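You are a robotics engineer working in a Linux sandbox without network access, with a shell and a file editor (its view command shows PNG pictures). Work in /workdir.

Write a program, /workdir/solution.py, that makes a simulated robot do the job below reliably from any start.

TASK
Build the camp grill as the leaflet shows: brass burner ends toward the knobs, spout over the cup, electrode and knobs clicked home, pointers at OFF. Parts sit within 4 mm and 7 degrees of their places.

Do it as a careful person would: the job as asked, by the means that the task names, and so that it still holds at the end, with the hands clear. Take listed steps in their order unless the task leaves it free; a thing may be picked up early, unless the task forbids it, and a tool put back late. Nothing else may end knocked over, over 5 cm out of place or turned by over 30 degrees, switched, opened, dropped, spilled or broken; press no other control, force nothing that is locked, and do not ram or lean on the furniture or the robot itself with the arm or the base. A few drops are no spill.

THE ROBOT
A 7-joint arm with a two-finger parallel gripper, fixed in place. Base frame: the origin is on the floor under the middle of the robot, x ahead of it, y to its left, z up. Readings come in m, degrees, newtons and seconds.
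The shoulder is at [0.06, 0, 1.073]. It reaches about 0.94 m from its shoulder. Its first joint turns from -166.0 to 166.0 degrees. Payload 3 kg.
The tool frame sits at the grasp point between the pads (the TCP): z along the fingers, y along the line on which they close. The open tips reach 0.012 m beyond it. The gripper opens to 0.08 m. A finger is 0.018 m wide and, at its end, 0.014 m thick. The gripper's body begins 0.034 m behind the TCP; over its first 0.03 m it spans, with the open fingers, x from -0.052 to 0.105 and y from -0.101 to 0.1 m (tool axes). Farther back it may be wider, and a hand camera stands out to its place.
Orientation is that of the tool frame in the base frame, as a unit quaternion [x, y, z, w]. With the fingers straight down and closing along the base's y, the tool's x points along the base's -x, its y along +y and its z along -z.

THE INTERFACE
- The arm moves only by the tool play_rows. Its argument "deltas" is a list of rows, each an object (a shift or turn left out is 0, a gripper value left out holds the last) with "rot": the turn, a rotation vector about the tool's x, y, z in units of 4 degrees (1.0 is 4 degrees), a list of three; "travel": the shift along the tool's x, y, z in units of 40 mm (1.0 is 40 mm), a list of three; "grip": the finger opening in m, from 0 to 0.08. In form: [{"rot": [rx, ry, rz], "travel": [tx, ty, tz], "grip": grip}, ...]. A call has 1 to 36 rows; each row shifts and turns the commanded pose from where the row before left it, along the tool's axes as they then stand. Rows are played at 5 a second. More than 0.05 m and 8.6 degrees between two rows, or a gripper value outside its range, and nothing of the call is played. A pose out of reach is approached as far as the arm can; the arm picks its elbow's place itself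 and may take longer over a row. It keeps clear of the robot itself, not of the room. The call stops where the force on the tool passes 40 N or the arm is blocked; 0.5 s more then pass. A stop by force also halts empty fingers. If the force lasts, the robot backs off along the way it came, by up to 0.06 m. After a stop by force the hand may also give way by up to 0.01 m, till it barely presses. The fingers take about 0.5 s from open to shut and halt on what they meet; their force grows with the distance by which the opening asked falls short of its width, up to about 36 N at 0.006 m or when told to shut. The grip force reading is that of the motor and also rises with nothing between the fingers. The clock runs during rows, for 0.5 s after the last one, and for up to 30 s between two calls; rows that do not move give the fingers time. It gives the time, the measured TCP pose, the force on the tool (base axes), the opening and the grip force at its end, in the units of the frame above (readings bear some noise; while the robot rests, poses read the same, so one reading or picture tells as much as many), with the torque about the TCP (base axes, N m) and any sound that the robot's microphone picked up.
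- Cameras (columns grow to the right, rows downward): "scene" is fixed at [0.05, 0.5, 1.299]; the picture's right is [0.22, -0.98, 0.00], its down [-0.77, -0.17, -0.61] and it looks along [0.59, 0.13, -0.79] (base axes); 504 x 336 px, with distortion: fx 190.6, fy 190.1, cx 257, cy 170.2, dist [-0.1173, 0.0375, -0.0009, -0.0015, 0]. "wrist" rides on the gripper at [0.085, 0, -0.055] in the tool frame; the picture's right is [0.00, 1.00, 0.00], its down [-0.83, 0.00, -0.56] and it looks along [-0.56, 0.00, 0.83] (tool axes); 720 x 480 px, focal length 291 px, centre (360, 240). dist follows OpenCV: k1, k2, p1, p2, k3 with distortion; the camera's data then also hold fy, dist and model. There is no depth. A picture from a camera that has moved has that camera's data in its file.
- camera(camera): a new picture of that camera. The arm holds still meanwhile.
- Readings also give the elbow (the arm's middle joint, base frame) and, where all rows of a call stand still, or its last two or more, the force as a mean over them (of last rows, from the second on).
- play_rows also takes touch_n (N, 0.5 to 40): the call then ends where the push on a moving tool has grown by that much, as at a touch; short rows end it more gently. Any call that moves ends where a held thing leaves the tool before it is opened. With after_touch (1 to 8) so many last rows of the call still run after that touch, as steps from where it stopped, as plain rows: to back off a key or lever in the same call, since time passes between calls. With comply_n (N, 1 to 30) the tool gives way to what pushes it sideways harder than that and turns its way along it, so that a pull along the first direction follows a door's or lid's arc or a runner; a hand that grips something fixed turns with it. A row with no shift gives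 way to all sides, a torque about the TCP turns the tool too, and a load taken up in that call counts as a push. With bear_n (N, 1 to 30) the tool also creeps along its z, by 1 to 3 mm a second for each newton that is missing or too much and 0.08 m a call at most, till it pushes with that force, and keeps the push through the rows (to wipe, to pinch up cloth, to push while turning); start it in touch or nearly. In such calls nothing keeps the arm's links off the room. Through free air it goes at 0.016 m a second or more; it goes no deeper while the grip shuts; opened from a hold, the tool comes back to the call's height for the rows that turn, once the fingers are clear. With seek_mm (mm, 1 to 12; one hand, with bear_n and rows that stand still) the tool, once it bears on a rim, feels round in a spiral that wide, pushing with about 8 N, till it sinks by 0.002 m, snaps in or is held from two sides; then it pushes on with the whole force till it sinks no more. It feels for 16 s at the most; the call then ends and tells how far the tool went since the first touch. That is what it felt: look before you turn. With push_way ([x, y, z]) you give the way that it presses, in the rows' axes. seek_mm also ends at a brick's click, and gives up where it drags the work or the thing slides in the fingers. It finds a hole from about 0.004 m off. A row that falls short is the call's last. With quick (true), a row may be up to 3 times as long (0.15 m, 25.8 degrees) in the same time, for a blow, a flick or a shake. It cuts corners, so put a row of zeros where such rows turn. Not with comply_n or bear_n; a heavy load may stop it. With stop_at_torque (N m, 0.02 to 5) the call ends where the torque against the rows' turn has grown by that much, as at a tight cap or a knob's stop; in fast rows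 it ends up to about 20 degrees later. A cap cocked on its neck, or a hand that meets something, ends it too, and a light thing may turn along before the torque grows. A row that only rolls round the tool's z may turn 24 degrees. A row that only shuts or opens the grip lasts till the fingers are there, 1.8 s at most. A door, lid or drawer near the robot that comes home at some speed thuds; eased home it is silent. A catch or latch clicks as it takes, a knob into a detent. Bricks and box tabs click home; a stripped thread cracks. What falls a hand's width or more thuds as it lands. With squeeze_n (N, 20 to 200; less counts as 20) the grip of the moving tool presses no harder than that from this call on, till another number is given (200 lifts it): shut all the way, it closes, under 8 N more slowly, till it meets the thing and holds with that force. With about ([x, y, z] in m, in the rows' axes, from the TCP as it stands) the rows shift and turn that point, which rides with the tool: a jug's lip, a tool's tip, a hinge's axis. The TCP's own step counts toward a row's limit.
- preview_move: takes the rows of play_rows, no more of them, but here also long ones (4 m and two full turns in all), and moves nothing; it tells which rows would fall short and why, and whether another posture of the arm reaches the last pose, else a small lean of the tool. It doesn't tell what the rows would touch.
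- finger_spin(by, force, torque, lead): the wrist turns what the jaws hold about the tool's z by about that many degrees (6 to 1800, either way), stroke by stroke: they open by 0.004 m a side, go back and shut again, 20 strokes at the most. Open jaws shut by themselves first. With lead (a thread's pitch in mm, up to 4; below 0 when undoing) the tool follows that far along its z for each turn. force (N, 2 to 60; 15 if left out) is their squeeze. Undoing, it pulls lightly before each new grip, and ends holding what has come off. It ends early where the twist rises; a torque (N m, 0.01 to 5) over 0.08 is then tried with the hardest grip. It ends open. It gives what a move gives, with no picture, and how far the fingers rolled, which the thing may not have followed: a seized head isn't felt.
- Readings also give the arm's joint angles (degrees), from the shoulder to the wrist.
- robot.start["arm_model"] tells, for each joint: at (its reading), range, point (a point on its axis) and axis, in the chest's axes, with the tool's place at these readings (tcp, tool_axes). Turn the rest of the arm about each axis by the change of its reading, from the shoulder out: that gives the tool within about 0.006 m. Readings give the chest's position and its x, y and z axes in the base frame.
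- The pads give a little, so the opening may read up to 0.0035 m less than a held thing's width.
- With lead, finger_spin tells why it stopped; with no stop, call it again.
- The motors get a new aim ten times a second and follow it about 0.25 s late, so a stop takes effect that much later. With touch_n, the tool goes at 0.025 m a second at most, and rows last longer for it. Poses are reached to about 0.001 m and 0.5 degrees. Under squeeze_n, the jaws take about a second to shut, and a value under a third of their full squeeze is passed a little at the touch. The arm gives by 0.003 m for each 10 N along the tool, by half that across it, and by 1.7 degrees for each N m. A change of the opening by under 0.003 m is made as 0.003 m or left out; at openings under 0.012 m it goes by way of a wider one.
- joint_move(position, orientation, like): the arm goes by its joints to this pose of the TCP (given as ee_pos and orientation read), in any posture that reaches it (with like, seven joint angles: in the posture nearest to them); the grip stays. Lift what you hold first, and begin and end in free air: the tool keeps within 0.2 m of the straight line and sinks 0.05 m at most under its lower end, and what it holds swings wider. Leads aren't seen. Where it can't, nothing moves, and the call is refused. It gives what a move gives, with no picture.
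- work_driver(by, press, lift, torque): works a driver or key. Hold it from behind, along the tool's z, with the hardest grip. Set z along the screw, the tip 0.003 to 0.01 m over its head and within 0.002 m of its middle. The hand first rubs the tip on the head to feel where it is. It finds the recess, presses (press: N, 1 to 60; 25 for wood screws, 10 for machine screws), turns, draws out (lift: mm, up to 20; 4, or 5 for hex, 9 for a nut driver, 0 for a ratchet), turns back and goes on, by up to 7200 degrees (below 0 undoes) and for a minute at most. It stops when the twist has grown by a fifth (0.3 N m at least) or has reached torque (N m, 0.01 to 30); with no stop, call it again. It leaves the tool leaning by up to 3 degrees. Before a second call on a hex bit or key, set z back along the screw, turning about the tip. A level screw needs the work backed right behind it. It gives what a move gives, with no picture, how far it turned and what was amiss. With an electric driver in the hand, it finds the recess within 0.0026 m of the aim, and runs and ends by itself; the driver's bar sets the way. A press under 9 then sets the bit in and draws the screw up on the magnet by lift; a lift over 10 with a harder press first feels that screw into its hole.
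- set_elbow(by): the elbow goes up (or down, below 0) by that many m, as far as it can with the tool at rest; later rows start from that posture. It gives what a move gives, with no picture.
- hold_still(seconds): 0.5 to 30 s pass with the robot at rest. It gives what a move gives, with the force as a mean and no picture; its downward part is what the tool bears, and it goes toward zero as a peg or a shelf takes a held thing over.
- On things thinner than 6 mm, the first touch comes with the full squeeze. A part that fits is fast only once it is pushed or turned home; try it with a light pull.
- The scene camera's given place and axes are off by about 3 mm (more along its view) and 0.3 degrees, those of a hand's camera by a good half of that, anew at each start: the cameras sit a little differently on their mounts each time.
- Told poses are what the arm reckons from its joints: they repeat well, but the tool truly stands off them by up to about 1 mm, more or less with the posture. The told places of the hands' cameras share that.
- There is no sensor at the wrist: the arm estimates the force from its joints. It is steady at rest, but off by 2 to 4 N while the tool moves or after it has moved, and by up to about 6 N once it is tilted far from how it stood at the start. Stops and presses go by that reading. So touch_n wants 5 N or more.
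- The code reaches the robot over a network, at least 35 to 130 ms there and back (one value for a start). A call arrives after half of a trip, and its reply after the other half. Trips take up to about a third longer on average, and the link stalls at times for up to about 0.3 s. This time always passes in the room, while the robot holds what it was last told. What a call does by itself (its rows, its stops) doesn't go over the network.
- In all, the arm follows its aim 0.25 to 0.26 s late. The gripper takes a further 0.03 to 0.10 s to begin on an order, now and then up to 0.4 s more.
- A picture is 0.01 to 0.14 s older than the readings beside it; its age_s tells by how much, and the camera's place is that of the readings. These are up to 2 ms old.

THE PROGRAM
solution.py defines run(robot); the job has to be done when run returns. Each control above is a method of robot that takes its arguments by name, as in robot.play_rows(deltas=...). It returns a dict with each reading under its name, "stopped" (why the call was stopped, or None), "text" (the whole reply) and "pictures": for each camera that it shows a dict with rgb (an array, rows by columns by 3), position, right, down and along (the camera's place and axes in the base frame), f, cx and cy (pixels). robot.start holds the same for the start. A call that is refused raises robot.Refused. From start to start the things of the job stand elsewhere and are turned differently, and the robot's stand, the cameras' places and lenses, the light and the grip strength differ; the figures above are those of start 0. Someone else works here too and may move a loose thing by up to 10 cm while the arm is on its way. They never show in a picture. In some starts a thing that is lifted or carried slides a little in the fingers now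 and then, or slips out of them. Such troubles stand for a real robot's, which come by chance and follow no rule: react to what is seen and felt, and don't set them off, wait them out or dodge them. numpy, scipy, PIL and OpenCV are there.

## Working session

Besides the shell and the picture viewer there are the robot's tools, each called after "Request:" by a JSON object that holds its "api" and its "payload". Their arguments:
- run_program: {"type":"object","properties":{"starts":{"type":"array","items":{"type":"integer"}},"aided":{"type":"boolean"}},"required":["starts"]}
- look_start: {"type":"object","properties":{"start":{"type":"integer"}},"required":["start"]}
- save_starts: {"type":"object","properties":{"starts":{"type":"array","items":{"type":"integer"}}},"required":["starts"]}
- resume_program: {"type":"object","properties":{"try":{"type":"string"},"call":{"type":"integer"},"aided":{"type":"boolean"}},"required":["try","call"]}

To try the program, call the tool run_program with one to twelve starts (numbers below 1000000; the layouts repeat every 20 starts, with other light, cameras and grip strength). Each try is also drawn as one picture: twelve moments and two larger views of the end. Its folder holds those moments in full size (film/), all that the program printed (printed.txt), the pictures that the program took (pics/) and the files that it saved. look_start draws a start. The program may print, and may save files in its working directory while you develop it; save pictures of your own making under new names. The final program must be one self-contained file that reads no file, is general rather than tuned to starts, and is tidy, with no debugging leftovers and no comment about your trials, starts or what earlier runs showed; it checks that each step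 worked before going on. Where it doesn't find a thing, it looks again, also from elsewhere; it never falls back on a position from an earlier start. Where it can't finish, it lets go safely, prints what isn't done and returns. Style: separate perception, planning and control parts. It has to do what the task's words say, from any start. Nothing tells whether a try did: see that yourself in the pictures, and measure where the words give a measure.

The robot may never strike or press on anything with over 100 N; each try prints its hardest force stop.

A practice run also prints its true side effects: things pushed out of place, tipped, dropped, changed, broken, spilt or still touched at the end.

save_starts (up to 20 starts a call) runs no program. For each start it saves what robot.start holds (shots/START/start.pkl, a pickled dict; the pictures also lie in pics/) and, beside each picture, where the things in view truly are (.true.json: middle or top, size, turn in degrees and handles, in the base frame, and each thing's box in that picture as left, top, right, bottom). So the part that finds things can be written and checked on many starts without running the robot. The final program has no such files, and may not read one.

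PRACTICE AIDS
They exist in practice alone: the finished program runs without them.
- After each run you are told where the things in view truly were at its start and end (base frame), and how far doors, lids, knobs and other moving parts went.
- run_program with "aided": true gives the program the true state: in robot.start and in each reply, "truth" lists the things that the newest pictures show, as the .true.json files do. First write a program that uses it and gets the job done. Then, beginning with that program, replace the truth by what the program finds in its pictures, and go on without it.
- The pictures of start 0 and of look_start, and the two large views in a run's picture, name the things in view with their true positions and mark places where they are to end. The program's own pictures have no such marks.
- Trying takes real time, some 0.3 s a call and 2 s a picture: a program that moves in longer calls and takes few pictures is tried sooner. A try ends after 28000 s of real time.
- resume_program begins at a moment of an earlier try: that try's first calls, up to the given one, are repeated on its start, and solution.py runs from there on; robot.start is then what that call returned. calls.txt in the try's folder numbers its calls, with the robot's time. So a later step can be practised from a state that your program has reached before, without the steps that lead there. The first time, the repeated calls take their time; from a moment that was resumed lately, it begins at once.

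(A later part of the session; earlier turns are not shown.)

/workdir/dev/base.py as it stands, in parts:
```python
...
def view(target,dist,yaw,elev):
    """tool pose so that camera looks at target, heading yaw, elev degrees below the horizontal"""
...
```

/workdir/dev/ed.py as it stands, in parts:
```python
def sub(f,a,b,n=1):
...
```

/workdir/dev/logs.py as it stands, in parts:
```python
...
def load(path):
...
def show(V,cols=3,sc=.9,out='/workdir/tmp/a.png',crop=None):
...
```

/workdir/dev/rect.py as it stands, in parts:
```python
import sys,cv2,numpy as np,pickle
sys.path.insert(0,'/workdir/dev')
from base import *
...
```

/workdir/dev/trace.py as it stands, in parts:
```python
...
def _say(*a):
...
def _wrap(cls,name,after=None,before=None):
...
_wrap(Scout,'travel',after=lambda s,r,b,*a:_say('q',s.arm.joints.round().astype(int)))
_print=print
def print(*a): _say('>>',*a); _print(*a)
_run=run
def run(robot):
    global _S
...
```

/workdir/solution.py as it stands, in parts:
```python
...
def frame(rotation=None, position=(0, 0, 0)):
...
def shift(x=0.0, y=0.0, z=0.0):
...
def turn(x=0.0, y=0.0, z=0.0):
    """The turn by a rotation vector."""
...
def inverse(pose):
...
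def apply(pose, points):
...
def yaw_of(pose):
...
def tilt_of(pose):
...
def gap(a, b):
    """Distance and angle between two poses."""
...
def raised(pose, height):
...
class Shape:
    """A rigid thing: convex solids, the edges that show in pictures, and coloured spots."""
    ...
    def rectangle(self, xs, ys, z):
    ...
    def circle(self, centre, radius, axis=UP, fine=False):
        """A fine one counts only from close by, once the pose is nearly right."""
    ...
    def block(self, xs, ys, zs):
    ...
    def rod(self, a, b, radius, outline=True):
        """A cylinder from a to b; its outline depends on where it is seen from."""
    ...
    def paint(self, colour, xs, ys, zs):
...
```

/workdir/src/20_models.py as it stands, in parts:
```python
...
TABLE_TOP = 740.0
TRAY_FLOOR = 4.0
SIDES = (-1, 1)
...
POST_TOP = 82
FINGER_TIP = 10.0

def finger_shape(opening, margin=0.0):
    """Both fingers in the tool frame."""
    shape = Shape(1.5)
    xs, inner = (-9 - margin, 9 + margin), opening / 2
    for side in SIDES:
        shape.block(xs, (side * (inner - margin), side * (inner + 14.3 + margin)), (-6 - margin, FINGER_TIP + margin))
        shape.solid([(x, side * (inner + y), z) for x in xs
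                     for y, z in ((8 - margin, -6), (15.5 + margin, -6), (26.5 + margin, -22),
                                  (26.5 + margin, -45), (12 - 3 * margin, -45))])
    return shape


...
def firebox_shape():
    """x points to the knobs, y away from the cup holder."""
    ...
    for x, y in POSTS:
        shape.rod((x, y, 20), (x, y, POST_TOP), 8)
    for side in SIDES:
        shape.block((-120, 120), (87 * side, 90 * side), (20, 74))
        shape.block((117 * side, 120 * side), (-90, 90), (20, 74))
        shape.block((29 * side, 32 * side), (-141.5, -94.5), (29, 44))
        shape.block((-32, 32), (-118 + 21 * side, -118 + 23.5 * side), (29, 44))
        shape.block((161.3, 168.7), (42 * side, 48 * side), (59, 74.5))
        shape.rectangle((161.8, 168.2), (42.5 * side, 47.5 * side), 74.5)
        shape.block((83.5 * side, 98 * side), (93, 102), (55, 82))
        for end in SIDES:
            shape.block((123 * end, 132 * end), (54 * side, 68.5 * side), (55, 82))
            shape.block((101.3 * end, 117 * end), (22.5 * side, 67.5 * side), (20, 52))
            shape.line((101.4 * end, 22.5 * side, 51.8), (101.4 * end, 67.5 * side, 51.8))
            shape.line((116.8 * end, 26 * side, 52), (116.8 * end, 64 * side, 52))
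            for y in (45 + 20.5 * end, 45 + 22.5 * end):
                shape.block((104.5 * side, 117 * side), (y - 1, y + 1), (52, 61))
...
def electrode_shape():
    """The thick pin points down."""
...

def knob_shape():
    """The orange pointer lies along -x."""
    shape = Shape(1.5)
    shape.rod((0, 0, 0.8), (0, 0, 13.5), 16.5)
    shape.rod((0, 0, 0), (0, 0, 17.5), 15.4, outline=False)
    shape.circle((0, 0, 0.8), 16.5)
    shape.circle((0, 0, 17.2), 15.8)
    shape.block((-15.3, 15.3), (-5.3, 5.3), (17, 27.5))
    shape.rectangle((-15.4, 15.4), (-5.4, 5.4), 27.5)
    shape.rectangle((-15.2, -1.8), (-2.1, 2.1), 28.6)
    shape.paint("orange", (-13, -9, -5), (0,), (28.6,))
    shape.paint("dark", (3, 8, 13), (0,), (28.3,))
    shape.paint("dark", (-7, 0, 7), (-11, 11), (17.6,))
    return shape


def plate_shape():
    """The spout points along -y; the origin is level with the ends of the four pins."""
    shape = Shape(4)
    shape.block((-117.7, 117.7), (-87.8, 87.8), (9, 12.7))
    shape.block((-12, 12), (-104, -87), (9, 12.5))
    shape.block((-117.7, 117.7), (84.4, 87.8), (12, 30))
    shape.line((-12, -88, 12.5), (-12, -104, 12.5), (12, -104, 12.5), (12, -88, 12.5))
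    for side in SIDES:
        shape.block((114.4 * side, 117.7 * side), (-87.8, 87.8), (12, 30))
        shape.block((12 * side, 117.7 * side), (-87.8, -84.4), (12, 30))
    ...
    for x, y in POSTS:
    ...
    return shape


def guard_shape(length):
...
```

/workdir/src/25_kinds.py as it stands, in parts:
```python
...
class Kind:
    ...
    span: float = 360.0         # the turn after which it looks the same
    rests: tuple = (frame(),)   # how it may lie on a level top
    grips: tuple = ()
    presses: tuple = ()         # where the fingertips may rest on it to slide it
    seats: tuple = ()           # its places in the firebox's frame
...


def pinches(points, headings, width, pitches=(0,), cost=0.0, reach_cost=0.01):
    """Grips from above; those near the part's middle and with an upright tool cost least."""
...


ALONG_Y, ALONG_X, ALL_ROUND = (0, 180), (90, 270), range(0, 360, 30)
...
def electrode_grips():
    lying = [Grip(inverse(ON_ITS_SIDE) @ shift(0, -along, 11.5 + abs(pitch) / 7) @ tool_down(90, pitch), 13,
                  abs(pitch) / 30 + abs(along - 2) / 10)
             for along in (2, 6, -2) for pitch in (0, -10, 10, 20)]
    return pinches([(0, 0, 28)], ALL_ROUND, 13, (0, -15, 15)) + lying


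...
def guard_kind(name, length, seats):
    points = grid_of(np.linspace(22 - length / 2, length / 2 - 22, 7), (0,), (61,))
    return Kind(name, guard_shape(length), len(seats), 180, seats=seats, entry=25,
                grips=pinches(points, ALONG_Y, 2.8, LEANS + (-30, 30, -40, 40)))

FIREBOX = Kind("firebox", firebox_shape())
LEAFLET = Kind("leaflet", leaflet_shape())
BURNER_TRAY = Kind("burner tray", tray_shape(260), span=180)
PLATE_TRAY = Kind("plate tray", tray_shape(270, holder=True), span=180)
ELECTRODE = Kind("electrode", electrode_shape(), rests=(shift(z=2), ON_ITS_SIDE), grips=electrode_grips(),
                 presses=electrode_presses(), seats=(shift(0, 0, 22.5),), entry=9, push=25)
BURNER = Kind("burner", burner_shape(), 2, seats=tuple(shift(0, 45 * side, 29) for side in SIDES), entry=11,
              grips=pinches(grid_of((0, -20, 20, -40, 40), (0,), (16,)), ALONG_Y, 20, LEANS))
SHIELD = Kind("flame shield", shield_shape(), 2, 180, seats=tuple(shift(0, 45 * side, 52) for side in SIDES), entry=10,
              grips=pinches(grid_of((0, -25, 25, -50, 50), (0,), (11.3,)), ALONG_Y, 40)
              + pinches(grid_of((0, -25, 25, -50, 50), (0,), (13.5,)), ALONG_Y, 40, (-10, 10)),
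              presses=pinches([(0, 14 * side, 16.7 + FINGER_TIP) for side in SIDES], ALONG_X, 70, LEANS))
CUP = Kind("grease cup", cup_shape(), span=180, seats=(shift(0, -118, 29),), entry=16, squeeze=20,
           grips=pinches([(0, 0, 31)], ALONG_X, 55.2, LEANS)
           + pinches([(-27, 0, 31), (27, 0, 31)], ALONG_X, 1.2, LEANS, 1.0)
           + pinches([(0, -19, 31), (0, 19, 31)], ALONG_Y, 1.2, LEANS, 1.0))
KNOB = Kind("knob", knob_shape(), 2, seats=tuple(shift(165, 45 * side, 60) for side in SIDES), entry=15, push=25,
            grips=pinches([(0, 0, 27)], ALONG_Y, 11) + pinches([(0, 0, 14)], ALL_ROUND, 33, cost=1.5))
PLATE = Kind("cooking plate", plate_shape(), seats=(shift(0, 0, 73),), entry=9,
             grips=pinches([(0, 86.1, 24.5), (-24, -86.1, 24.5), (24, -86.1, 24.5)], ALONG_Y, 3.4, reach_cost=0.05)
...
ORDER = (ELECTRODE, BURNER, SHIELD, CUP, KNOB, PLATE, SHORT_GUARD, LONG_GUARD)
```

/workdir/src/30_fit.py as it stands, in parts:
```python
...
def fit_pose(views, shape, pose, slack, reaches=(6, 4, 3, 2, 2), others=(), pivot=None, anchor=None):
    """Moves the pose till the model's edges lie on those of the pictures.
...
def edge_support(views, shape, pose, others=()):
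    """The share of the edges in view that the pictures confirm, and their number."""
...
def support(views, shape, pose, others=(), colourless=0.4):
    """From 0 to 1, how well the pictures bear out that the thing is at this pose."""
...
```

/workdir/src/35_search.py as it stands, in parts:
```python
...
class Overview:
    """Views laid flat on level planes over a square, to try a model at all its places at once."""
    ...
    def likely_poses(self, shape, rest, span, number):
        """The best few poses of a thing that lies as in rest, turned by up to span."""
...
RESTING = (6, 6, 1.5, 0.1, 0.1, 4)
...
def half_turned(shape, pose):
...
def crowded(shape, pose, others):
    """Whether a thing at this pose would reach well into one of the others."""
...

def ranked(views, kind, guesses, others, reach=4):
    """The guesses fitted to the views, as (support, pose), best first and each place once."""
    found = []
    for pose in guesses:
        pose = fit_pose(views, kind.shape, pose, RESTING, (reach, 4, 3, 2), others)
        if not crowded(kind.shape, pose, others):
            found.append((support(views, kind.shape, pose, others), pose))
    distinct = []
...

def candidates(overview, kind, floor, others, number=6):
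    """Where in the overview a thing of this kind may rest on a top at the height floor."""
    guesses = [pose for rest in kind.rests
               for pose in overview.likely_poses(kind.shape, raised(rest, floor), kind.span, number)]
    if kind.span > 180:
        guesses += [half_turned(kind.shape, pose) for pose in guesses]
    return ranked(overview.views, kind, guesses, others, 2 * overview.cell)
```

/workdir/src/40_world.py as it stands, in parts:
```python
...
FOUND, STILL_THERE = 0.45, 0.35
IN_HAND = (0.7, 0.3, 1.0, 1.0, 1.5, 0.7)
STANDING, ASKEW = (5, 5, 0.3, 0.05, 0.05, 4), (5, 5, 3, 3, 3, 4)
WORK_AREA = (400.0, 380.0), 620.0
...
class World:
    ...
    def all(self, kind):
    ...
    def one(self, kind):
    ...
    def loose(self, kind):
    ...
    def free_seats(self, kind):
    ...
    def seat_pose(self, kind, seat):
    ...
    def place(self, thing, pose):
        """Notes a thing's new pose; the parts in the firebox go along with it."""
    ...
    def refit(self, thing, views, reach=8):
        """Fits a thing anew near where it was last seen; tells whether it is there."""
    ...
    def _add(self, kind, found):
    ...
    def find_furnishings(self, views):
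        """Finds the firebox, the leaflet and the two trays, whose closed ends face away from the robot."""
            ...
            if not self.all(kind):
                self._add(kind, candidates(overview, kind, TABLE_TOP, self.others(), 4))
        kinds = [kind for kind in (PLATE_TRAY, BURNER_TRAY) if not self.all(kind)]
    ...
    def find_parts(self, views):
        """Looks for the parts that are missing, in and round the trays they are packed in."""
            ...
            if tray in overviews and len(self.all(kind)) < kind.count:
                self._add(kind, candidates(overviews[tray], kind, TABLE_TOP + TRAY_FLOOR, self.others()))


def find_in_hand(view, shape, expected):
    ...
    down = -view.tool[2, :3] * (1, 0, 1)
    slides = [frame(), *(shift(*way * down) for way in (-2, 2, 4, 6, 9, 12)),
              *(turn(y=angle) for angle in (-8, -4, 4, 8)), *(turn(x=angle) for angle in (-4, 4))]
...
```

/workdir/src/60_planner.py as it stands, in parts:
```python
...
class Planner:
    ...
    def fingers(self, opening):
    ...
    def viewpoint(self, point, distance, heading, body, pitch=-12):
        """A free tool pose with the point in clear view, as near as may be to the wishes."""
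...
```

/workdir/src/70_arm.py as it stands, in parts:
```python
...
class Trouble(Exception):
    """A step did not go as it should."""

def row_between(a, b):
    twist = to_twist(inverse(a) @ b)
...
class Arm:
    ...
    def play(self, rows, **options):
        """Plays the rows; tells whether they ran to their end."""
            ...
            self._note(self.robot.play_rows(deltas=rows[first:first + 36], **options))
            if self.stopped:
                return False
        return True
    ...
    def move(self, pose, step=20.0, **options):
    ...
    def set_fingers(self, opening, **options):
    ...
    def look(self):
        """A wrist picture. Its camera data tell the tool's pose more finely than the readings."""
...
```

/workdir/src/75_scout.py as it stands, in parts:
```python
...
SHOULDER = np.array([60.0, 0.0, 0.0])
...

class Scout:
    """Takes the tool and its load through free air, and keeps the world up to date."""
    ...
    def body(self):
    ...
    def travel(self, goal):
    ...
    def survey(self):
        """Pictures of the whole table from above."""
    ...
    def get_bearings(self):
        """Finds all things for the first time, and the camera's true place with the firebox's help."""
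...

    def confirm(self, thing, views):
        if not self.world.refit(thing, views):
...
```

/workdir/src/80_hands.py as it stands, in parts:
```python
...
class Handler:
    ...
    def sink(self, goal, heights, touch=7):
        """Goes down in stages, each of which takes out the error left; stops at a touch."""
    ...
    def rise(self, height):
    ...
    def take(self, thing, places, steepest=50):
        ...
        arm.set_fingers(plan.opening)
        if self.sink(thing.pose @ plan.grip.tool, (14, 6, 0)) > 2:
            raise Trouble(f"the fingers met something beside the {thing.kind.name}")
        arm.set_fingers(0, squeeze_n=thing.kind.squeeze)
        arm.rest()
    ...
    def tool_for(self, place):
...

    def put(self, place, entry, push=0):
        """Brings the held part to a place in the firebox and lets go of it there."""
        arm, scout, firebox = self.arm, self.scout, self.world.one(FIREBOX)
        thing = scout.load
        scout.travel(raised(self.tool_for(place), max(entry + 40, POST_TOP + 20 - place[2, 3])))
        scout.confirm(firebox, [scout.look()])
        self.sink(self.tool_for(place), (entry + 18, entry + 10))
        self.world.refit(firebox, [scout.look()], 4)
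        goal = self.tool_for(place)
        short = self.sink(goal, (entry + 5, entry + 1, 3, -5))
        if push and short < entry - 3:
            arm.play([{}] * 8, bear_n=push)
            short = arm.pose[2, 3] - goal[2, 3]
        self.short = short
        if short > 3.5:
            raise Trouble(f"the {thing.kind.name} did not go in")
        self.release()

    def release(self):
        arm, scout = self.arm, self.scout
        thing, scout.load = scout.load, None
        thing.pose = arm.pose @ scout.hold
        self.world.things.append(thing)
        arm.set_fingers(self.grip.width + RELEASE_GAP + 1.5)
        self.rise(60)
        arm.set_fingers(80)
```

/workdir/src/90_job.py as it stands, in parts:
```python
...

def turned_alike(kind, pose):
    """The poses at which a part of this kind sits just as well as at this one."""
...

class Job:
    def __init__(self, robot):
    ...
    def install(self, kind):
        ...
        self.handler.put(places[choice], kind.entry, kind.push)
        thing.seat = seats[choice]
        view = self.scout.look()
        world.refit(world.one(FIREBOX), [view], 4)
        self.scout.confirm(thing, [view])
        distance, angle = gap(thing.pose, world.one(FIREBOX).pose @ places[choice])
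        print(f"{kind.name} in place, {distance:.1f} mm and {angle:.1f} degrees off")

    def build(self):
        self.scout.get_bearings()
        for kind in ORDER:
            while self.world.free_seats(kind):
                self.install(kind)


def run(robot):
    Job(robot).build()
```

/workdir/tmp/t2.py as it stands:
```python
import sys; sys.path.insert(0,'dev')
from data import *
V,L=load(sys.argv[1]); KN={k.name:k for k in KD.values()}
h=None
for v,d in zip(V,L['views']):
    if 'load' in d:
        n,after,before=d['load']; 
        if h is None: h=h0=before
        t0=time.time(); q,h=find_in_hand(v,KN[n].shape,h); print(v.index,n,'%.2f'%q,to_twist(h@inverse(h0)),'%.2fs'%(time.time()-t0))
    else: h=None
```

```bash
cd /workdir; python3 - <<'E'
import sys; sys.path.insert(0,'/workdir/dev')
from ed import sub
s=open('src/20_models.py').read()
a=s.index('def knob_shape'); b=s.index('def plate_shape')
s=s[:a]+'''def knob_shape():
    """The orange pointer lies along -x."""
    shape = Shape(1.5)
    shape.rod((0, 0, 1.7), (0, 0, 14.3), 16.6)
    shape.rod((0, 0, 0), (0, 0, 18.2), 15.4, outline=False)
    shape.circle((0, 0, 1.7), 16.65)
    shape.circle((0, 0, 18.1), 15.85)
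    shape.block((-15.2, 15.2), (-5.3, 5.3), (18, 28.1))
    shape.rectangle((-15.3, 15.3), (-5.5, 5.5), 28.2)
    shape.rectangle((-15.2, -1.8), (-2.05, 2.05), 29.4)
    shape.paint("orange", (-13, -9, -5), (0,), (29.4,))
    shape.paint("dark", (3, 8, 13), (0,), (29,))
    shape.paint("dark", (-7, 0, 7), (-11, 11), (18.4,))
    return shape


'''+s[b:]
open('src/20_models.py','w').write(s)
sub('20_models.py',"FINGER_TIP = 10.0","FINGER_TIP = 11.5")
sub('20_models.py',"(-6 - margin, FINGER_TIP + margin))","(-6 - margin, FINGER_TIP))")
sub('20_models.py',"shape.rectangle((161.8, 168.2), (42.5 * side, 47.5 * side), 74.5)","shape.rectangle((161.8, 168.2), (42.5 * side, 47.5 * side), 75)")
sub('25_kinds.py',"11.5 + abs(pitch) / 7","12.3 + abs(pitch) / 6.5")
sub('25_kinds.py',"(0,), (11.3,)), ALONG_Y, 40)","(0,), (12.2,)), ALONG_Y, 40)")
sub('25_kinds.py',"(0,), (13.5,)), ALONG_Y, 40, (-10, 10))","(0,), (13.7,)), ALONG_Y, 40, (-10, 10), 0.3)")
sub('25_kinds.py',"pinches([(0, 0, 27)], ALONG_Y, 11)","pinches([(0, 0, 30.5)], ALONG_Y, 11)")
sub('25_kinds.py',"24.5)","25.3)",0)
sub('25_kinds.py',"(0, 0, 28)], ALL_ROUND","(0, 0, 29)], ALL_ROUND")
sub('40_world.py',"IN_HAND = (0.7, 0.3, 1.0, 1.0, 1.5, 0.7)","HELD_FAST, SLID = (0.3, 0.2, 0.4, 0.15, 0.15, 0.2), (0.7, 0.3, 1.0, 0.7, 1.0, 0.5)")
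s=open('src/40_world.py').read()
s=s[:s.index('    slides = [frame()')]+'''    slides = [*(shift(*way * down) for way in (-2, 0, 2, 4, 6, 9, 12)),
              *(turn(y=angle) for angle in (-8, -4, 4, 8)), *(turn(x=angle) for angle in (-4, 4))]
    found = []
    for guess, slack, doubt in [(expected, HELD_FAST, 0.0), *((slide @ expected, SLID, 0.1) for slide in slides)]:
        pose = fit_pose([view], shape, view.tool @ guess, slack, (4, 4, 3, 2, 2), pivot=view.tool)
        found.append((support([view], shape, pose, colourless=0.75) - doubt, inverse(view.tool) @ pose))
    return max(found, key=lambda entry: entry[0])
'''
open('src/40_world.py','w').write(s)
sub('80_hands.py',"""        if push and short < entry - 3:
            arm.play([{}] * 8, bear_n=push)
            short = arm.pose[2, 3] - goal[2, 3]
""","""        if short > entry - 3:
            arm.play([{}] * 8, bear_n=push or 8, seek_mm=3)
        elif push:
            arm.play([{}] * 8, bear_n=push)
        short = arm.pose[2, 3] - goal[2, 3]
""")
E
python3 tmp/t2.py 014_start6 | tail -22;  python3 dev/build.py dev/spy.py dev/trace.py; cat > dev/tr.sh <<'E'
#!/bin/bash
# tr.sh run [from-pattern]
cat /workdir/runs/$1*/trace.txt | grep -v "^  \|\] q " | sed -n "/${2:-.}/,\$p" | sed 's/np.int64//; s/np.float64//; s/array//; s/stopped in row.*/TOUCH/; s/  */ /g; s/\[ /[/g; s/ None$//' | cut -c1-130
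E
chmod +x dev/tr.sh
```

```text
12 electrode 0.61 [ 0.29  0.07 -0.22 -0.68 -3.12  0.  ] 0.10s
13 electrode 0.73 [ 0.35  0.03 -0.22 -0.69 -3.1   0.  ] 0.10s
14 electrode 0.72 [ 0.43 -0.   -0.36 -0.63 -3.08  0.01] 0.10s
18 burner 0.78 [ 0.14 -0.05 -0.48  0.03  0.22  0.3 ] 0.14s
19 burner 0.74 [ 0.21 -0.07 -0.51  0.06  0.29  0.23] 0.14s
20 burner 0.62 [ 0.2  -0.08 -0.5   0.09  0.3   0.17] 0.14s
24 burner 0.79 [ 0.14 -0.08 -0.46  0.01  0.1   0.16] 0.14s
25 burner 0.70 [ 0.22 -0.18 -0.49  0.03  0.17  0.27] 0.14s
26 burner 0.73 [ 0.27 -0.19 -0.53  0.06  0.21  0.25] 0.14s
30 flame shield 0.84 [-0.05 -0.17  0.43 -0.07 -0.   -0.31] 0.08s
31 flame shield 0.80 [-0.07 -0.2   0.69 -0.15 -0.04 -0.38] 0.08s
32 flame shield 0.75 [-0.05 -0.22  0.44 -0.23 -0.05 -0.33] 0.08s
38 flame shield 0.84 [-0.05 -0.04  0.49  0.03  0.11  0.21] 0.08s
39 flame shield 0.78 [-0.03 -0.17  0.36  0.08  0.24  0.26] 0.07s
40 flame shield 0.81 [-0.02 -0.14  0.21  0.11  0.23  0.23] 0.07s
44 grease cup 0.77 [-0.68 -0.09  0.59  0.17 -0.75  0.23] 0.08s
45 grease cup 0.80 [-0.69  0.05  0.48  0.16 -0.81  0.28] 0.08s
46 grease cup 0.67 [-0.52 -0.03  0.36  0.2  -0.86  0.27] 0.08s
50 knob 0.75 [ 0.35  0.03  0.09 -0.02  0.05  0.03] 0.09s
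51 knob 0.70 [ 0.51 -0.2  -0.02  0.02  0.06  0.01] 0.10s
52 knob 0.71 [ 0.6  -0.11 -0.09 -0.05  0.07  0.05] 0.10s
```

Request:
{"api": "run_program", "payload": {"starts": [6], "aided": true}}

```text
start 6: the program ran to its end; ended at 294 s after 210 calls; force stops 1, the hardest at 40 N; side effects: cg tray b is still touched; picture: runs/015_start6/film.png
truly, at the start (base frame, m): camp grill firebox middle [0.506, 0.351, 0.781], turned 134.0 degrees; burner tube middle [0.621, 0.027, 0.752], turned -45.0 degrees; flame shield middle [0.7, 0.106, 0.753], turned -45.0 degrees; burner tube middle [0.657, 0.063, 0.752], turned -45.0 degrees; flame shield middle [0.75, 0.155, 0.753], turned -45.0 degrees; long wind guard middle [0.359, 0.677, 0.778], turned -45.0 degrees; short wind guard middle [0.8, 0.235, 0.778], turned -45.0 degrees; short wind guard middle [0.803, 0.18, 0.778], turned -45.0 degrees; small grease cup middle [0.224, 0.419, 0.762], turned -45.0 degrees; small cooking plate middle [0.266, 0.584, 0.759], turned -45.0 degrees; camp grill knob middle [0.092, 0.552, 0.758], turned -45.0 degrees; camp grill knob middle [0.137, 0.506, 0.758], turned -45.0 degrees; white spark electrode middle [0.176, 0.467, 0.768], turned -45.0 degrees; camp grill plate tray middle [0.258, 0.576, 0.751], turned -45.0 degrees
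truly, at the end (base frame, m): camp grill firebox middle [0.505, 0.351, 0.781], turned 133.0 degrees; burner tube middle [0.478, 0.288, 0.777], turned 133.0 degrees; flame shield middle [0.479, 0.288, 0.801], turned -46.0 degrees; burner tube middle [0.543, 0.351, 0.777], turned 134.0 degrees; flame shield middle [0.705, 0.114, 0.753], turned -45.0 degrees; long wind guard middle [0.359, 0.677, 0.778], turned -45.0 degrees; short wind guard middle [0.8, 0.234, 0.778], turned -45.0 degrees; short wind guard middle [0.802, 0.18, 0.778], turned -45.0 degrees; small grease cup middle [0.224, 0.419, 0.762], turned -45.0 degrees; small cooking plate middle [0.266, 0.584, 0.759], turned -45.0 degrees; camp grill knob middle [0.092, 0.552, 0.758], turned -45.0 degrees; camp grill knob middle [0.137, 0.506, 0.758], turned -45.0 degrees; burner tray middle [0.714, 0.12, 0.751], turned -45.0 degrees
electrode in place, 0.3 mm and 1.1 degrees off
burner in place, 0.5 mm and 0.3 degrees off
burner in place, 0.5 mm and 0.2 degrees off
flame shield in place, 0.5 mm and 0.3 degrees off
Traceback (most recent call last):
  File "solution.py", line 1732, in run
    try: _run(_S)
         ~~~~^^^^
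  File "solution.py", line 1675, in run
    Job(robot).build()
    ~~~~~~~~~~~~~~~~^^
  File "solution.py", line 1671, in build
    self.install(kind)
    ~~~~~~~~~~~~^^^^^^
  File "solution.py", line 1658, in install
    choice = self.handler.take(thing, places)
  File "solution.py", line 1583, in take
    raise Trouble(f"the fingers missed the {thing.kind.name}")
<run_path>.Trouble: the fingers missed the flame shield
```

```bash
cd /workdir; dev/tr.sh 015 "cup in place"
```

```text
(no output)
```

```bash
cd /workdir; dev/tr.sh 015 "shield in place"; python3 dev/calls.py 015 203:210 | cut -c1-330; dev/tr.sh 015 | grep -B1 -A3 "plan flame" | head -12;  dev/tr.sh 015 | grep "electrode\|hold" | head -8
```

```text
[180|v33] >> flame shield in place, 0.5 mm and 0.3 degrees off
[181|v33] plan flame shield ('13.4', 70, ([0. , -14. , 28.2]), 'h45', 'p0', 15)
[185|v34] refit flame shield 0.90 [-0.1 0.1 0.4 0. -0. -0. ] z743.0
[185|v34] plan flame shield ('12.7', 70, ([0. , -14. , 28.2]), 'h45', 'p0', 14)
[189|v35] refit flame shield 0.82 [0.1 0.2 0.2 0. -0. 0. ] z743.2
[193|v35] sink -5 err [0.7 0.7 1. ] [-0.2 0. -0.1] F [-0.1 0. 0.3] TOUCH
[196|v35] plan flame shield ('1.1', (54), ([0. , 0. , 12.2]), 'h-45', 'p0', None)
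[200|v36] refit flame shield 0.85 [-0.3 0.2 -0.4 0. -0. 0.3] z743.6
[200|v36] plan flame shield ('1.1', (54), ([0. , 0. , 12.2]), 'h-45', 'p0', None)
[204|v37] refit flame shield 0.85 [-0.9 0.1 -0.7 -0. -0. -0. ] z742.9
[208|v37] sink 0 err [-0.1 0. 1. ] [0.2 0.1 0. ] F [-1.1 -0.9 2.5]
[210|v37] Traceback (most recent call last):
<run_path>.Trouble: the fingers missed the flame shield

[210|v37] cpu 24
205 play 1 {} t286.3 [704.2 114.3 790.4] F [ 0.1 -1.6  1. ] T [0.03, -0.18, 0.13] o53.7 g 0.1  
206 play 7 {'touch_n': 7} t288.3 [704.9 113.6 769.3] F [-0.5 -0.4  1.7] T [0.05, -0.13, 0.16] o53.7 g 0.2  
207 play 7 {'touch_n': 7} t290.2 [704.8 113.9 761.4] F [-0.4 -0.4  0.5] T [0.08, -0.12, 0.05] o53.7 g 0.0  
208 play 6 {'touch_n': 7} t292.0 [704.6 113.7 756.1] F [-1.1 -0.9  2.5] T [0.06, 0.01, 0.15] o53.9 g 0.1  
209 play 1 {'squeeze_n': 200.0} t292.8 [704.8 113.8 756.3] F [ 0.2 -1.6  0.2] T [0.08, -0.01, 0.15] o45.3 g 0.2 stopped in row 1: the force on the tool passed its limit at 40 N (the readings are from after the stop); the c {'stops so far': '1, the hardest at 40 N', 'stopped in row 1': 'the force on the tool passed its limit at 4
210 hold 0 {'seconds': 0.5} t293.9 [704.8 113.7 756.1] F [ 0.2 -1.5  0.3] T [0.07, -0.01, 0.15] o45.3 g 0.0  {'stops so far': '1, the hardest at 40 N'}
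[145|v27] >> burner in place, 0.5 mm and 0.2 degrees off
[146|v27] plan flame shield ('1.1', (54), ([0. , 0. , 13.7]), 'h-45', 'p10', None)
[150|v28] refit flame shield 0.90 [-0.1 -0. -0.1 -0. 0. 0. ] z742.7
[150|v28] plan flame shield ('1.1', (54), ([0. , 0. , 13.7]), 'h-45', 'p10', None)
[154|v29] refit flame shield 0.88 [-0. 0.1 0.1 0. 0. 0. ] z742.7
[158|v29] sink 0 err [0.4 -0.4 1. ] [-0. -0. -0.2] F [0.1 -0.4 0.4] TOUCH
[163|v30] hold 0.82 [0. -0.1 -0.1 -0. 0.1 0.1] o39.6 F [0.4 -1.1 -2.5]
--
[180|v33] >> flame shield in place, 0.5 mm and 0.3 degrees off
[181|v33] plan flame shield ('13.4', 70, ([0. , -14. , 28.2]), 'h45', 'p0', 15)
[185|v34] refit flame shield 0.90 [-0.1 0.1 0.4 0. -0. -0. ] z743.0
[185|v34] plan flame shield ('12.7', 70, ([0. , -14. , 28.2]), 'h45', 'p0', 14)
[39|v9] plan electrode ('0.0', (27), ([0., 0., 29.]), 'h88', 'p0', None)
[43|v10] refit electrode 0.82 [-0.1 -0.2 -0. -0. 0. -0. ] z746.2
[43|v10] plan electrode ('0.0', (27), ([0., 0., 29.]), 'h88', 'p0', None)
[47|v11] refit electrode 0.80 [-0.2 -0. -0.2 -0. -0. 0. ] z746.1
[56|v12] hold 0.61 [-0.2 -0.1 -0.3 0. -0. 0. ] o12.3 F [-0.4 -1.2 0. ]
[60|v13] hold 0.64 [-0.1 -0.1 0.1 -0. -0. 0. ] o12.3 F [-0.2 -0.8 0.5]
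[64|v14] hold 0.70 [-0.1 0.1 -0.1 -0. -0. -0. ] o12.3 F [-0.4 -1.8 -0.3]
[73|v15] refit electrode 0.92 [0.2 -0.2 -0. -0. 0. -0.3] z761.7
```

```bash
cd /workdir; python3 - <<'E'
import sys; sys.path.insert(0,'/workdir/dev')
from ed import sub
sub('20_models.py',"FINGER_TIP = 11.5","FINGER_TIP = 12.0")
sub('25_kinds.py',"12.3 + abs(pitch) / 6.5","14 + abs(pitch) / 6.5")
sub('25_kinds.py',"(0,), (12.2,)), ALONG_Y, 40)","(0,), (14,)), ALONG_Y, 40)")
sub('25_kinds.py',"(0,), (13.7,)), ALONG_Y, 40, (-10, 10), 0.3)","(0,), (15.2,)), ALONG_Y, 40, (-10, 10), 0.6)")
sub('25_kinds.py',"pinches([(0, 0, 30.5)], ALONG_Y, 11) + pinches([(0, 0, 14)]","pinches([(0, 0, 31.8)], ALONG_Y, 11) + pinches([(0, 0, 15)]")
sub('25_kinds.py',"25.3)","26.8)",0)
sub('25_kinds.py',"    grips: tuple = ()\n","    tumbles: tuple = ()         # how else it may lie after a fall\n    tops: tuple = ()            # the heights at which things may lie on it\n    grips: tuple = ()\n")
sub('25_kinds.py','FIREBOX = Kind("firebox", firebox_shape())','FIREBOX = Kind("firebox", firebox_shape(), tops=(20, 59, 74))')
sub('25_kinds.py','span=180)\nPLATE_TRAY','span=180, tops=(TRAY_FLOOR,))\nPLATE_TRAY')
sub('25_kinds.py','holder=True), span=180)','holder=True), span=180, tops=(TRAY_FLOOR,))')
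sub('25_kinds.py','''    return Kind(name, guard_shape(length), len(seats), 180, seats=seats, entry=25,''','''    return Kind(name, guard_shape(length), len(seats), 180, seats=seats, entry=25, tumbles=[turn(x=90), turn(x=-90)],''')
sub('25_kinds.py','''for side in SIDES), entry=11,
''','''for side in SIDES), entry=11,
              tumbles=[turn(x=angle) for angle in (90, 180, 270)], tops=(16,),
''')
sub('25_kinds.py','''for side in SIDES), entry=10,
''','''for side in SIDES), entry=10,
              tumbles=[turn(x=156), turn(x=-156)], tops=(19,),
''')
sub('25_kinds.py','''entry=16, squeeze=20,
''','''entry=16, squeeze=20,
           tumbles=[turn(x=90), turn(x=-90), turn(y=90), turn(y=-90), turn(x=180)],
''')
sub('25_kinds.py','''entry=15, push=25,
''','''entry=15, push=25,
            tumbles=[turn(x=angle) for angle in (90, 135, 180, 225, 270)],
''')
sub('25_kinds.py','seats=(shift(0, 0, 73),), entry=9,','seats=(shift(0, 0, 73),), entry=9, tops=(12.7, 30),')
sub('35_search.py','''def candidates(overview, kind, floor, others, number=6):
    """Where in the overview a thing of this kind may rest on a top at the height floor."""
    guesses = [pose for rest in kind.rests
               for pose in overview.likely_poses(kind.shape, raised(rest, floor), kind.span, number)]
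    if kind.span > 180:
        guesses += [half_turned(kind.shape, pose) for pose in guesses]
    return ranked(overview.views, kind, guesses, others, 2 * overview.cell)''','''def candidates(overview, kind, rests, others, number=6, inside=()):
    """Where in the overview a thing of this kind may be, lying as in one of the rests."""
    guesses = [pose for rest in rests for pose in overview.likely_poses(kind.shape, rest, kind.span, number)]
    if kind.span > 180:
        guesses += [half_turned(kind.shape, pose) for pose in guesses]
    return ranked(overview.views, kind, guesses, others, 2 * overview.cell, inside)


def resting_on(floor, shape, pose):
    """The pose, with the thing's middle over the origin and its lowest point at the height floor."""
    return shift(*-apply(pose, shape.middle)[:2], floor - apply(pose, shape.hull)[:, 2].min()) @ pose''')
sub('35_search.py','''def ranked(views, kind, guesses, others, reach=4):
    """The guesses fitted to the views, as (support, pose), best first and each place once."""
    found = []
    for pose in guesses:
        pose = fit_pose(views, kind.shape, pose, RESTING, (reach, 4, 3, 2), others)
        if not crowded(kind.shape, pose, others):
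            found.append((support(views, kind.shape, pose, others), pose))''','''def ranked(views, kind, guesses, others, reach=4, inside=()):
    """The guesses fitted to the views, as (support, pose), best first and each place once.

    inside lists the shapes that the thing carries, with their poses in its frame.
    """
    found = []
    for pose in guesses:
        in_the_way = [*others, *((shape, pose @ place) for shape, place in inside)]
        pose = fit_pose(views, kind.shape, pose, RESTING, (reach, 4, 3, 2), in_the_way)
        if not crowded(kind.shape, pose, others):
            found.append((support(views, kind.shape, pose, in_the_way), pose))''')
sub('40_world.py',"candidates(overview, kind, TABLE_TOP, self.others(), 4)","candidates(overview, kind, [shift(z=TABLE_TOP)], self.others(), 4)",0)
sub('40_world.py',"""                self._add(kind, candidates(overviews[tray], kind, TABLE_TOP + TRAY_FLOOR, self.others()))
""","""                rests = [raised(rest, TABLE_TOP + TRAY_FLOOR) for rest in kind.rests]
                self._add(kind, candidates(overviews[tray], kind, rests, self.others()))

    def missing(self):
        return [kind for kind in ORDER if len(self.all(kind)) < kind.count]

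    def in_view(self, thing, views):
        count = edge_support(views, thing.kind.shape, thing.pose, self.others(thing))[1]
        return count > min(len(thing.kind.shape.points) / 2, 150)

    def find_moved(self, thing, views):
        \"\"\"Looks for the firebox, a tray or the leaflet round where it stood; tells whether it was found.\"\"\"
        parts = [part for part in self.things if part.seat is not None and thing.kind is FIREBOX]
        inside = [(part.kind.shape, inverse(thing.pose) @ part.pose) for part in parts]
        others = self.others(thing, *parts) if thing.kind is FIREBOX else []
        found = candidates(Overview(views, thing.pose[:3, 3], 360, 3.0), thing.kind, [shift(z=TABLE_TOP)], others,
                           inside=inside)
        found = [(quality, pose) for quality, pose in found if gap(pose, thing.pose)[0] < 160 and quality > STILL_THERE]
        if found:
            pose = found[0][1]
            self.place(thing, pose @ turn(z=180 * (thing.kind.span == 180 and gap(pose, thing.pose)[1] > 90)))
        return bool(found)

    def find_stray(self, kind, views, centre, half_width):
        \"\"\"Looks for a part that may lie any way up on whatever is near.\"\"\"
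        levels = {TABLE_TOP + 2} | {thing.pose[2, 3] + top for thing in self.things for top in thing.kind.tops
                                    if np.abs(thing.middle - centre)[:2].max() < half_width + 100}
        floors = [level for level in sorted(levels) if not any(0 < level - other < 4 for other in levels)]
        overview = Overview(views, centre, half_width, 2.0)
        rests = [resting_on(floor, kind.shape, rest) for floor in floors for rest in (*kind.rests, *kind.tumbles)]
        self._add(kind, candidates(overview, kind, rests, self.others(), 3))

    def take_stock(self, views):
        \"\"\"Checks all that the views show. Parts that are gone are forgotten, and those knocked askew are loose.\"\"\"
        for thing in sorted(self.things, key=lambda thing: bool(thing.kind.grips)):
            if self.in_view(thing, views) and not self.refit(thing, views):
                if thing.kind.grips:
                    self.things.remove(thing)
                else:
                    self.find_moved(thing, views)
            elif thing.seat is not None and not self.sits_well(thing):
                thing.seat = None

    def sits_well(self, thing):
        shape, seat = thing.kind.shape, self.seat_pose(thing.kind, thing.seat)
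        angle = min(gap(thing.pose, pose)[1] for pose in turned_alike(thing.kind, seat, 2))
        return np.linalg.norm(thing.middle - apply(seat, shape.middle)) < 3 and angle < 5
""")
sub('25_kinds.py','''def pinches(''','''def turned_alike(kind, pose, step=30):
    """The poses at which a part sits just as well as at this one; a round one is turned in steps."""
    return [pose @ turn(z=angle) for angle in np.arange(0, 360, step if kind.round else kind.span)]


def pinches(''')
sub('25_kinds.py',"    rests: tuple","    round: bool = False\n    rests: tuple")
sub('25_kinds.py',"electrode_shape(), rests","electrode_shape(), round=True, rests")
sub('70_arm.py','''def row_between''','''class Dropped(Trouble):
    """The held thing left the fingers."""


def row_between''')
sub('70_arm.py','''            if self.stopped:
                return False''','''            if "left the tool" in str(self.stopped):
                raise Dropped("a part slipped from the fingers")
            if self.stopped:
                return False''')
s=open('src/75_scout.py').read()
s=s[:s.index('    def confirm(')]+'''    def look_round(self, point, distance, turns):
        """Pictures of a point from several sides."""
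        views, heading = [], np.degrees(np.arctan2(point[1], point[0] - SHOULDER[0]))
        for angle in turns:
            pose = self.planner.viewpoint(point, distance, heading + angle, self.body())
            if pose is not None:
                self.travel(pose)
                views.append(self.look())
        return views

    def confirm(self, thing, views):
        if not self.world.refit(thing, views):
            raise Gone(thing)

    def follow_firebox(self):
        """Checks that the firebox is where it was, and looks for it if it is not; tells whether it was."""
        firebox, views = self.world.one(FIREBOX), [self.look()]
        if self.world.refit(firebox, views):
            return True
        self.arm.move(raised(self.arm.pose, 60))
        views.append(self.look())
        if not self.world.find_moved(firebox, views) and not self.world.find_moved(firebox, self.survey()):
            raise Trouble("the firebox was not found again")
        return False

    def track_down(self, point):
        """Brings the world up to date round a point, and over the whole table if a part is still missing."""
        world = self.world
        views = self.look_round(point, 220, (0, -75, 75))
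        world.take_stock(views)
        for kind in world.missing():
            world.find_stray(kind, views, point, 230)
        if world.missing():
            views = self.survey()
            world.take_stock(views)
            world.find_furnishings(views)
            world.find_parts(views)
            for kind in world.missing():
                world.find_stray(kind, views, np.array([*WORK_AREA[0], 0]), 500)
'''
s=s.replace('''class Scout:''','''class Gone(Trouble):
    """A thing is not where it was last seen."""

    def __init__(self, thing):
        super().__init__(f"the {thing.kind.name} is not where it was")
        self.thing = thing


class Scout:''')
open('src/75_scout.py','w').write(s)
sub('80_hands.py','''        arm.set_fingers(0, squeeze''','''        if arm.stopped or arm.force[2] - unloaded > 2:
            arm.move(raised(arm.pose, 1.5))
        arm.set_fingers(0, squeeze''')
sub('80_hands.py','''        if self.sink(thing.pose @ plan.grip.tool, (14, 6, 0)) > 2:''','''        self.sink(thing.pose @ plan.grip.tool, (14, 6))
        unloaded = arm.force[2]
        if self.sink(thing.pose @ plan.grip.tool, (0,)) > 2:''')
s=open('src/80_hands.py').read()
a=s.index('    def put('); b=s.index('    def release(')
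s=s[:a]+'''    def put(self, place, entry, push=0):
        """Brings the held part to a place in the firebox and lets go of it there."""
        arm, scout = self.arm, self.scout
        top = max(apply(thing.pose, thing.kind.shape.hull)[:, 2].max() for thing in self.world.things
                  if thing.kind is FIREBOX or thing.seat is not None)
        hover = max(entry + 30, top + 15 - TABLE_TOP - place[2, 3])
        for _ in range(4):
            scout.travel(raised(self.tool_for(place), hover))
            if not scout.follow_firebox():
                continue
            self.sink(self.tool_for(place), (entry + 18, entry + 10))
            self.world.refit(self.world.one(FIREBOX), [scout.look()], 4)
            if self.insert(self.tool_for(place), entry, push):
                return self.release()
            self.rise(entry + 10)
        raise Trouble(f"the {scout.load.kind.name} did not go in")

    def insert(self, goal, entry, push):
        """Lowers the part into its seat, feeling round if it meets a rim; tells whether it is home."""
        arm, clicks = self.arm, self.arm.clicks
        if self.sink(goal, (entry + 5, entry + 1, 3, -5)) > max(entry - 3, 3.5):
            arm.play([{}] * 8, bear_n=push or 8, seek_mm=3)
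        if push and arm.clicks == clicks:
            arm.play([{}] * 8, bear_n=push)
        self.short = arm.pose[2, 3] - goal[2, 3]
        return self.short < 3 and (not push or arm.clicks > clicks)

    def put_back(self):
        """Sets the held part down where it came from."""
        goal = self.scout.load.pose @ inverse(self.scout.hold)
        self.scout.travel(raised(goal, 35))
        self.sink(goal, (12, 4, -8))
        self.release()

'''+s[b:]
open('src/80_hands.py','w').write(s)
s=open('src/90_job.py').read()
s=s[:s.index('def turned_alike')]+'MOST_TROUBLES = 12\n\n\n'+s[s.index('class Job'):s.index('        thing.seat = seats[choice]')]+'''        view = self.scout.look()
        world.refit(world.one(FIREBOX), [view], 4)
        self.scout.confirm(thing, [view])
        thing.seat = seats[choice]
        if not world.sits_well(thing):
            thing.seat = None
            raise Trouble(f"the {kind.name} does not sit right")
        print(f"{kind.name} in place")

    def recover(self, trouble):
        """Empties the hand, gets clear and finds out anew how things stand."""
        arm, scout = self.arm, self.scout
        point = trouble.thing.middle if isinstance(trouble, Gone) else np.array([*arm.pose[:2, 3], TABLE_TOP + 20])
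        if isinstance(trouble, Dropped):
            scout.load = None
        if scout.load:
            self.handler.put_back()
        else:
            arm.set_fingers(arm.opening + 4)
            self.handler.rise(40)
            arm.set_fingers(80)
        scout.track_down(point)

    def undone(self):
        return [kind for kind in ORDER if self.world.free_seats(kind)]

    def build(self):
        self.scout.get_bearings()
        trouble = None
        for _ in range(MOST_TROUBLES):
            try:
                if trouble:
                    self.recover(trouble)
                while self.undone():
                    self.install(self.undone()[0])
                return
            except Trouble as error:
                print(error)
                trouble = error


def run(robot):
    Job(robot).build()
'''
open('src/90_job.py','w').write(s)
s=open('dev/trace.py').read()
s=s.replace("_print=print","""def _truth(kind=None): return [(t['name'][-10:],t['centre'],t['yaw'],t['tilt']) for t in _S.truth or [] if t['name'].split()[-1] in kind.name+' tube'*(kind is BURNER)]
_wrap(World,'find_stray',after=lambda s,r,b,k,*a:_say('stray',k.name,[(t.middle,'%.0f %.0f'%(yaw_of(t.pose),tilt_of(t.pose))) for t in s.loose(k)],'TRUE',_truth(k)))
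_wrap(World,'find_moved',after=lambda s,r,b,t,*a:_say('moved',t.kind.name,r,t.pose[:3,3]))
_wrap(Job,'recover',before=lambda s,t:_say('RECOVER',t,s.scout.load and s.scout.load.kind.name,s.arm.pose[:3,3],s.arm.stopped))
def _inst(s,r,b,k):
    t=max(s.world.all(k),key=lambda t:s.world.things.index(t)); _say('seat',k.name,apply(inverse(s.world.seat_pose(k,t.seat)),t.middle)-k.shape.middle)
_wrap(Job,'install',after=_inst)
MOST_TROUBLES=5
_print=print""").replace("def print(*a): _say('>>',*a); _print(*a)","def print(*a):\n    _say('>>',*a)\n    if 'in place' not in str(a): _print(*a)").replace("[-600:]","[-300:]")
open('dev/trace.py','w').write(s)
E
python3 dev/build.py dev/spy.py dev/trace.py; python3 -c "import solution"
```

```text
(no output)
```

Request:
{"api": "run_program", "payload": {"starts": [6], "aided": true}}

```text
start 6: the program ran to its end; ended at 962 s after 681 calls; force stops 0; side effects: cg plate on the floor; picture: runs/016_start6/film.png
truly, at the start (base frame, m): camp grill firebox middle [0.506, 0.351, 0.781], turned 134.0 degrees; burner tube middle [0.621, 0.027, 0.752], turned -45.0 degrees; flame shield middle [0.7, 0.106, 0.753], turned -45.0 degrees; burner tube middle [0.657, 0.063, 0.752], turned -45.0 degrees; flame shield middle [0.75, 0.155, 0.753], turned -45.0 degrees; long wind guard middle [0.359, 0.677, 0.778], turned -45.0 degrees; short wind guard middle [0.8, 0.235, 0.778], turned -45.0 degrees; short wind guard middle [0.803, 0.18, 0.778], turned -45.0 degrees; small grease cup middle [0.224, 0.419, 0.762], turned -45.0 degrees; small cooking plate middle [0.266, 0.584, 0.759], turned -45.0 degrees; camp grill knob middle [0.092, 0.552, 0.758], turned -45.0 degrees; camp grill knob middle [0.137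, 0.506, 0.758], turned -45.0 degrees; white spark electrode middle [0.176, 0.467, 0.768], turned -45.0 degrees; camp grill plate tray middle [0.258, 0.576, 0.751], turned -45.0 degrees
truly, at the end (base frame, m): camp grill firebox middle [0.505, 0.351, 0.781], turned 134.0 degrees; burner tube middle [0.478, 0.289, 0.777], turned 134.0 degrees; flame shield middle [0.543, 0.349, 0.801], turned -46.0 degrees; burner tube middle [0.542, 0.35, 0.777], turned 134.0 degrees; flame shield middle [0.479, 0.287, 0.801], turned -46.0 degrees; long wind guard middle [0.41, 0.663, 0.778], turned -50.0 degrees; short wind guard middle [0.8, 0.234, 0.778], turned -45.0 degrees; short wind guard middle [0.802, 0.18, 0.778], turned -45.0 degrees; small grease cup middle [0.596, 0.401, 0.787], turned -46.0 degrees; small cooking plate middle [0.431, 0.067, 0.723], turned 179.0 degrees; camp grill knob middle [0.364, 0.407, 0.816], turned 134.0 degrees; camp grill knob middle [0.429, 0.47, 0.816], turned 134.0 degrees; white spark electrode middle [0.511, 0.319, 0.784], turned -93.0 degrees; burner tray middle [0.714, 0.12, 0.751], turned -45.0 degrees
the knob does not sit right
a part slipped from the fingers
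a part slipped from the fingers
the cooking plate does not sit right
a part slipped from the fingers
```

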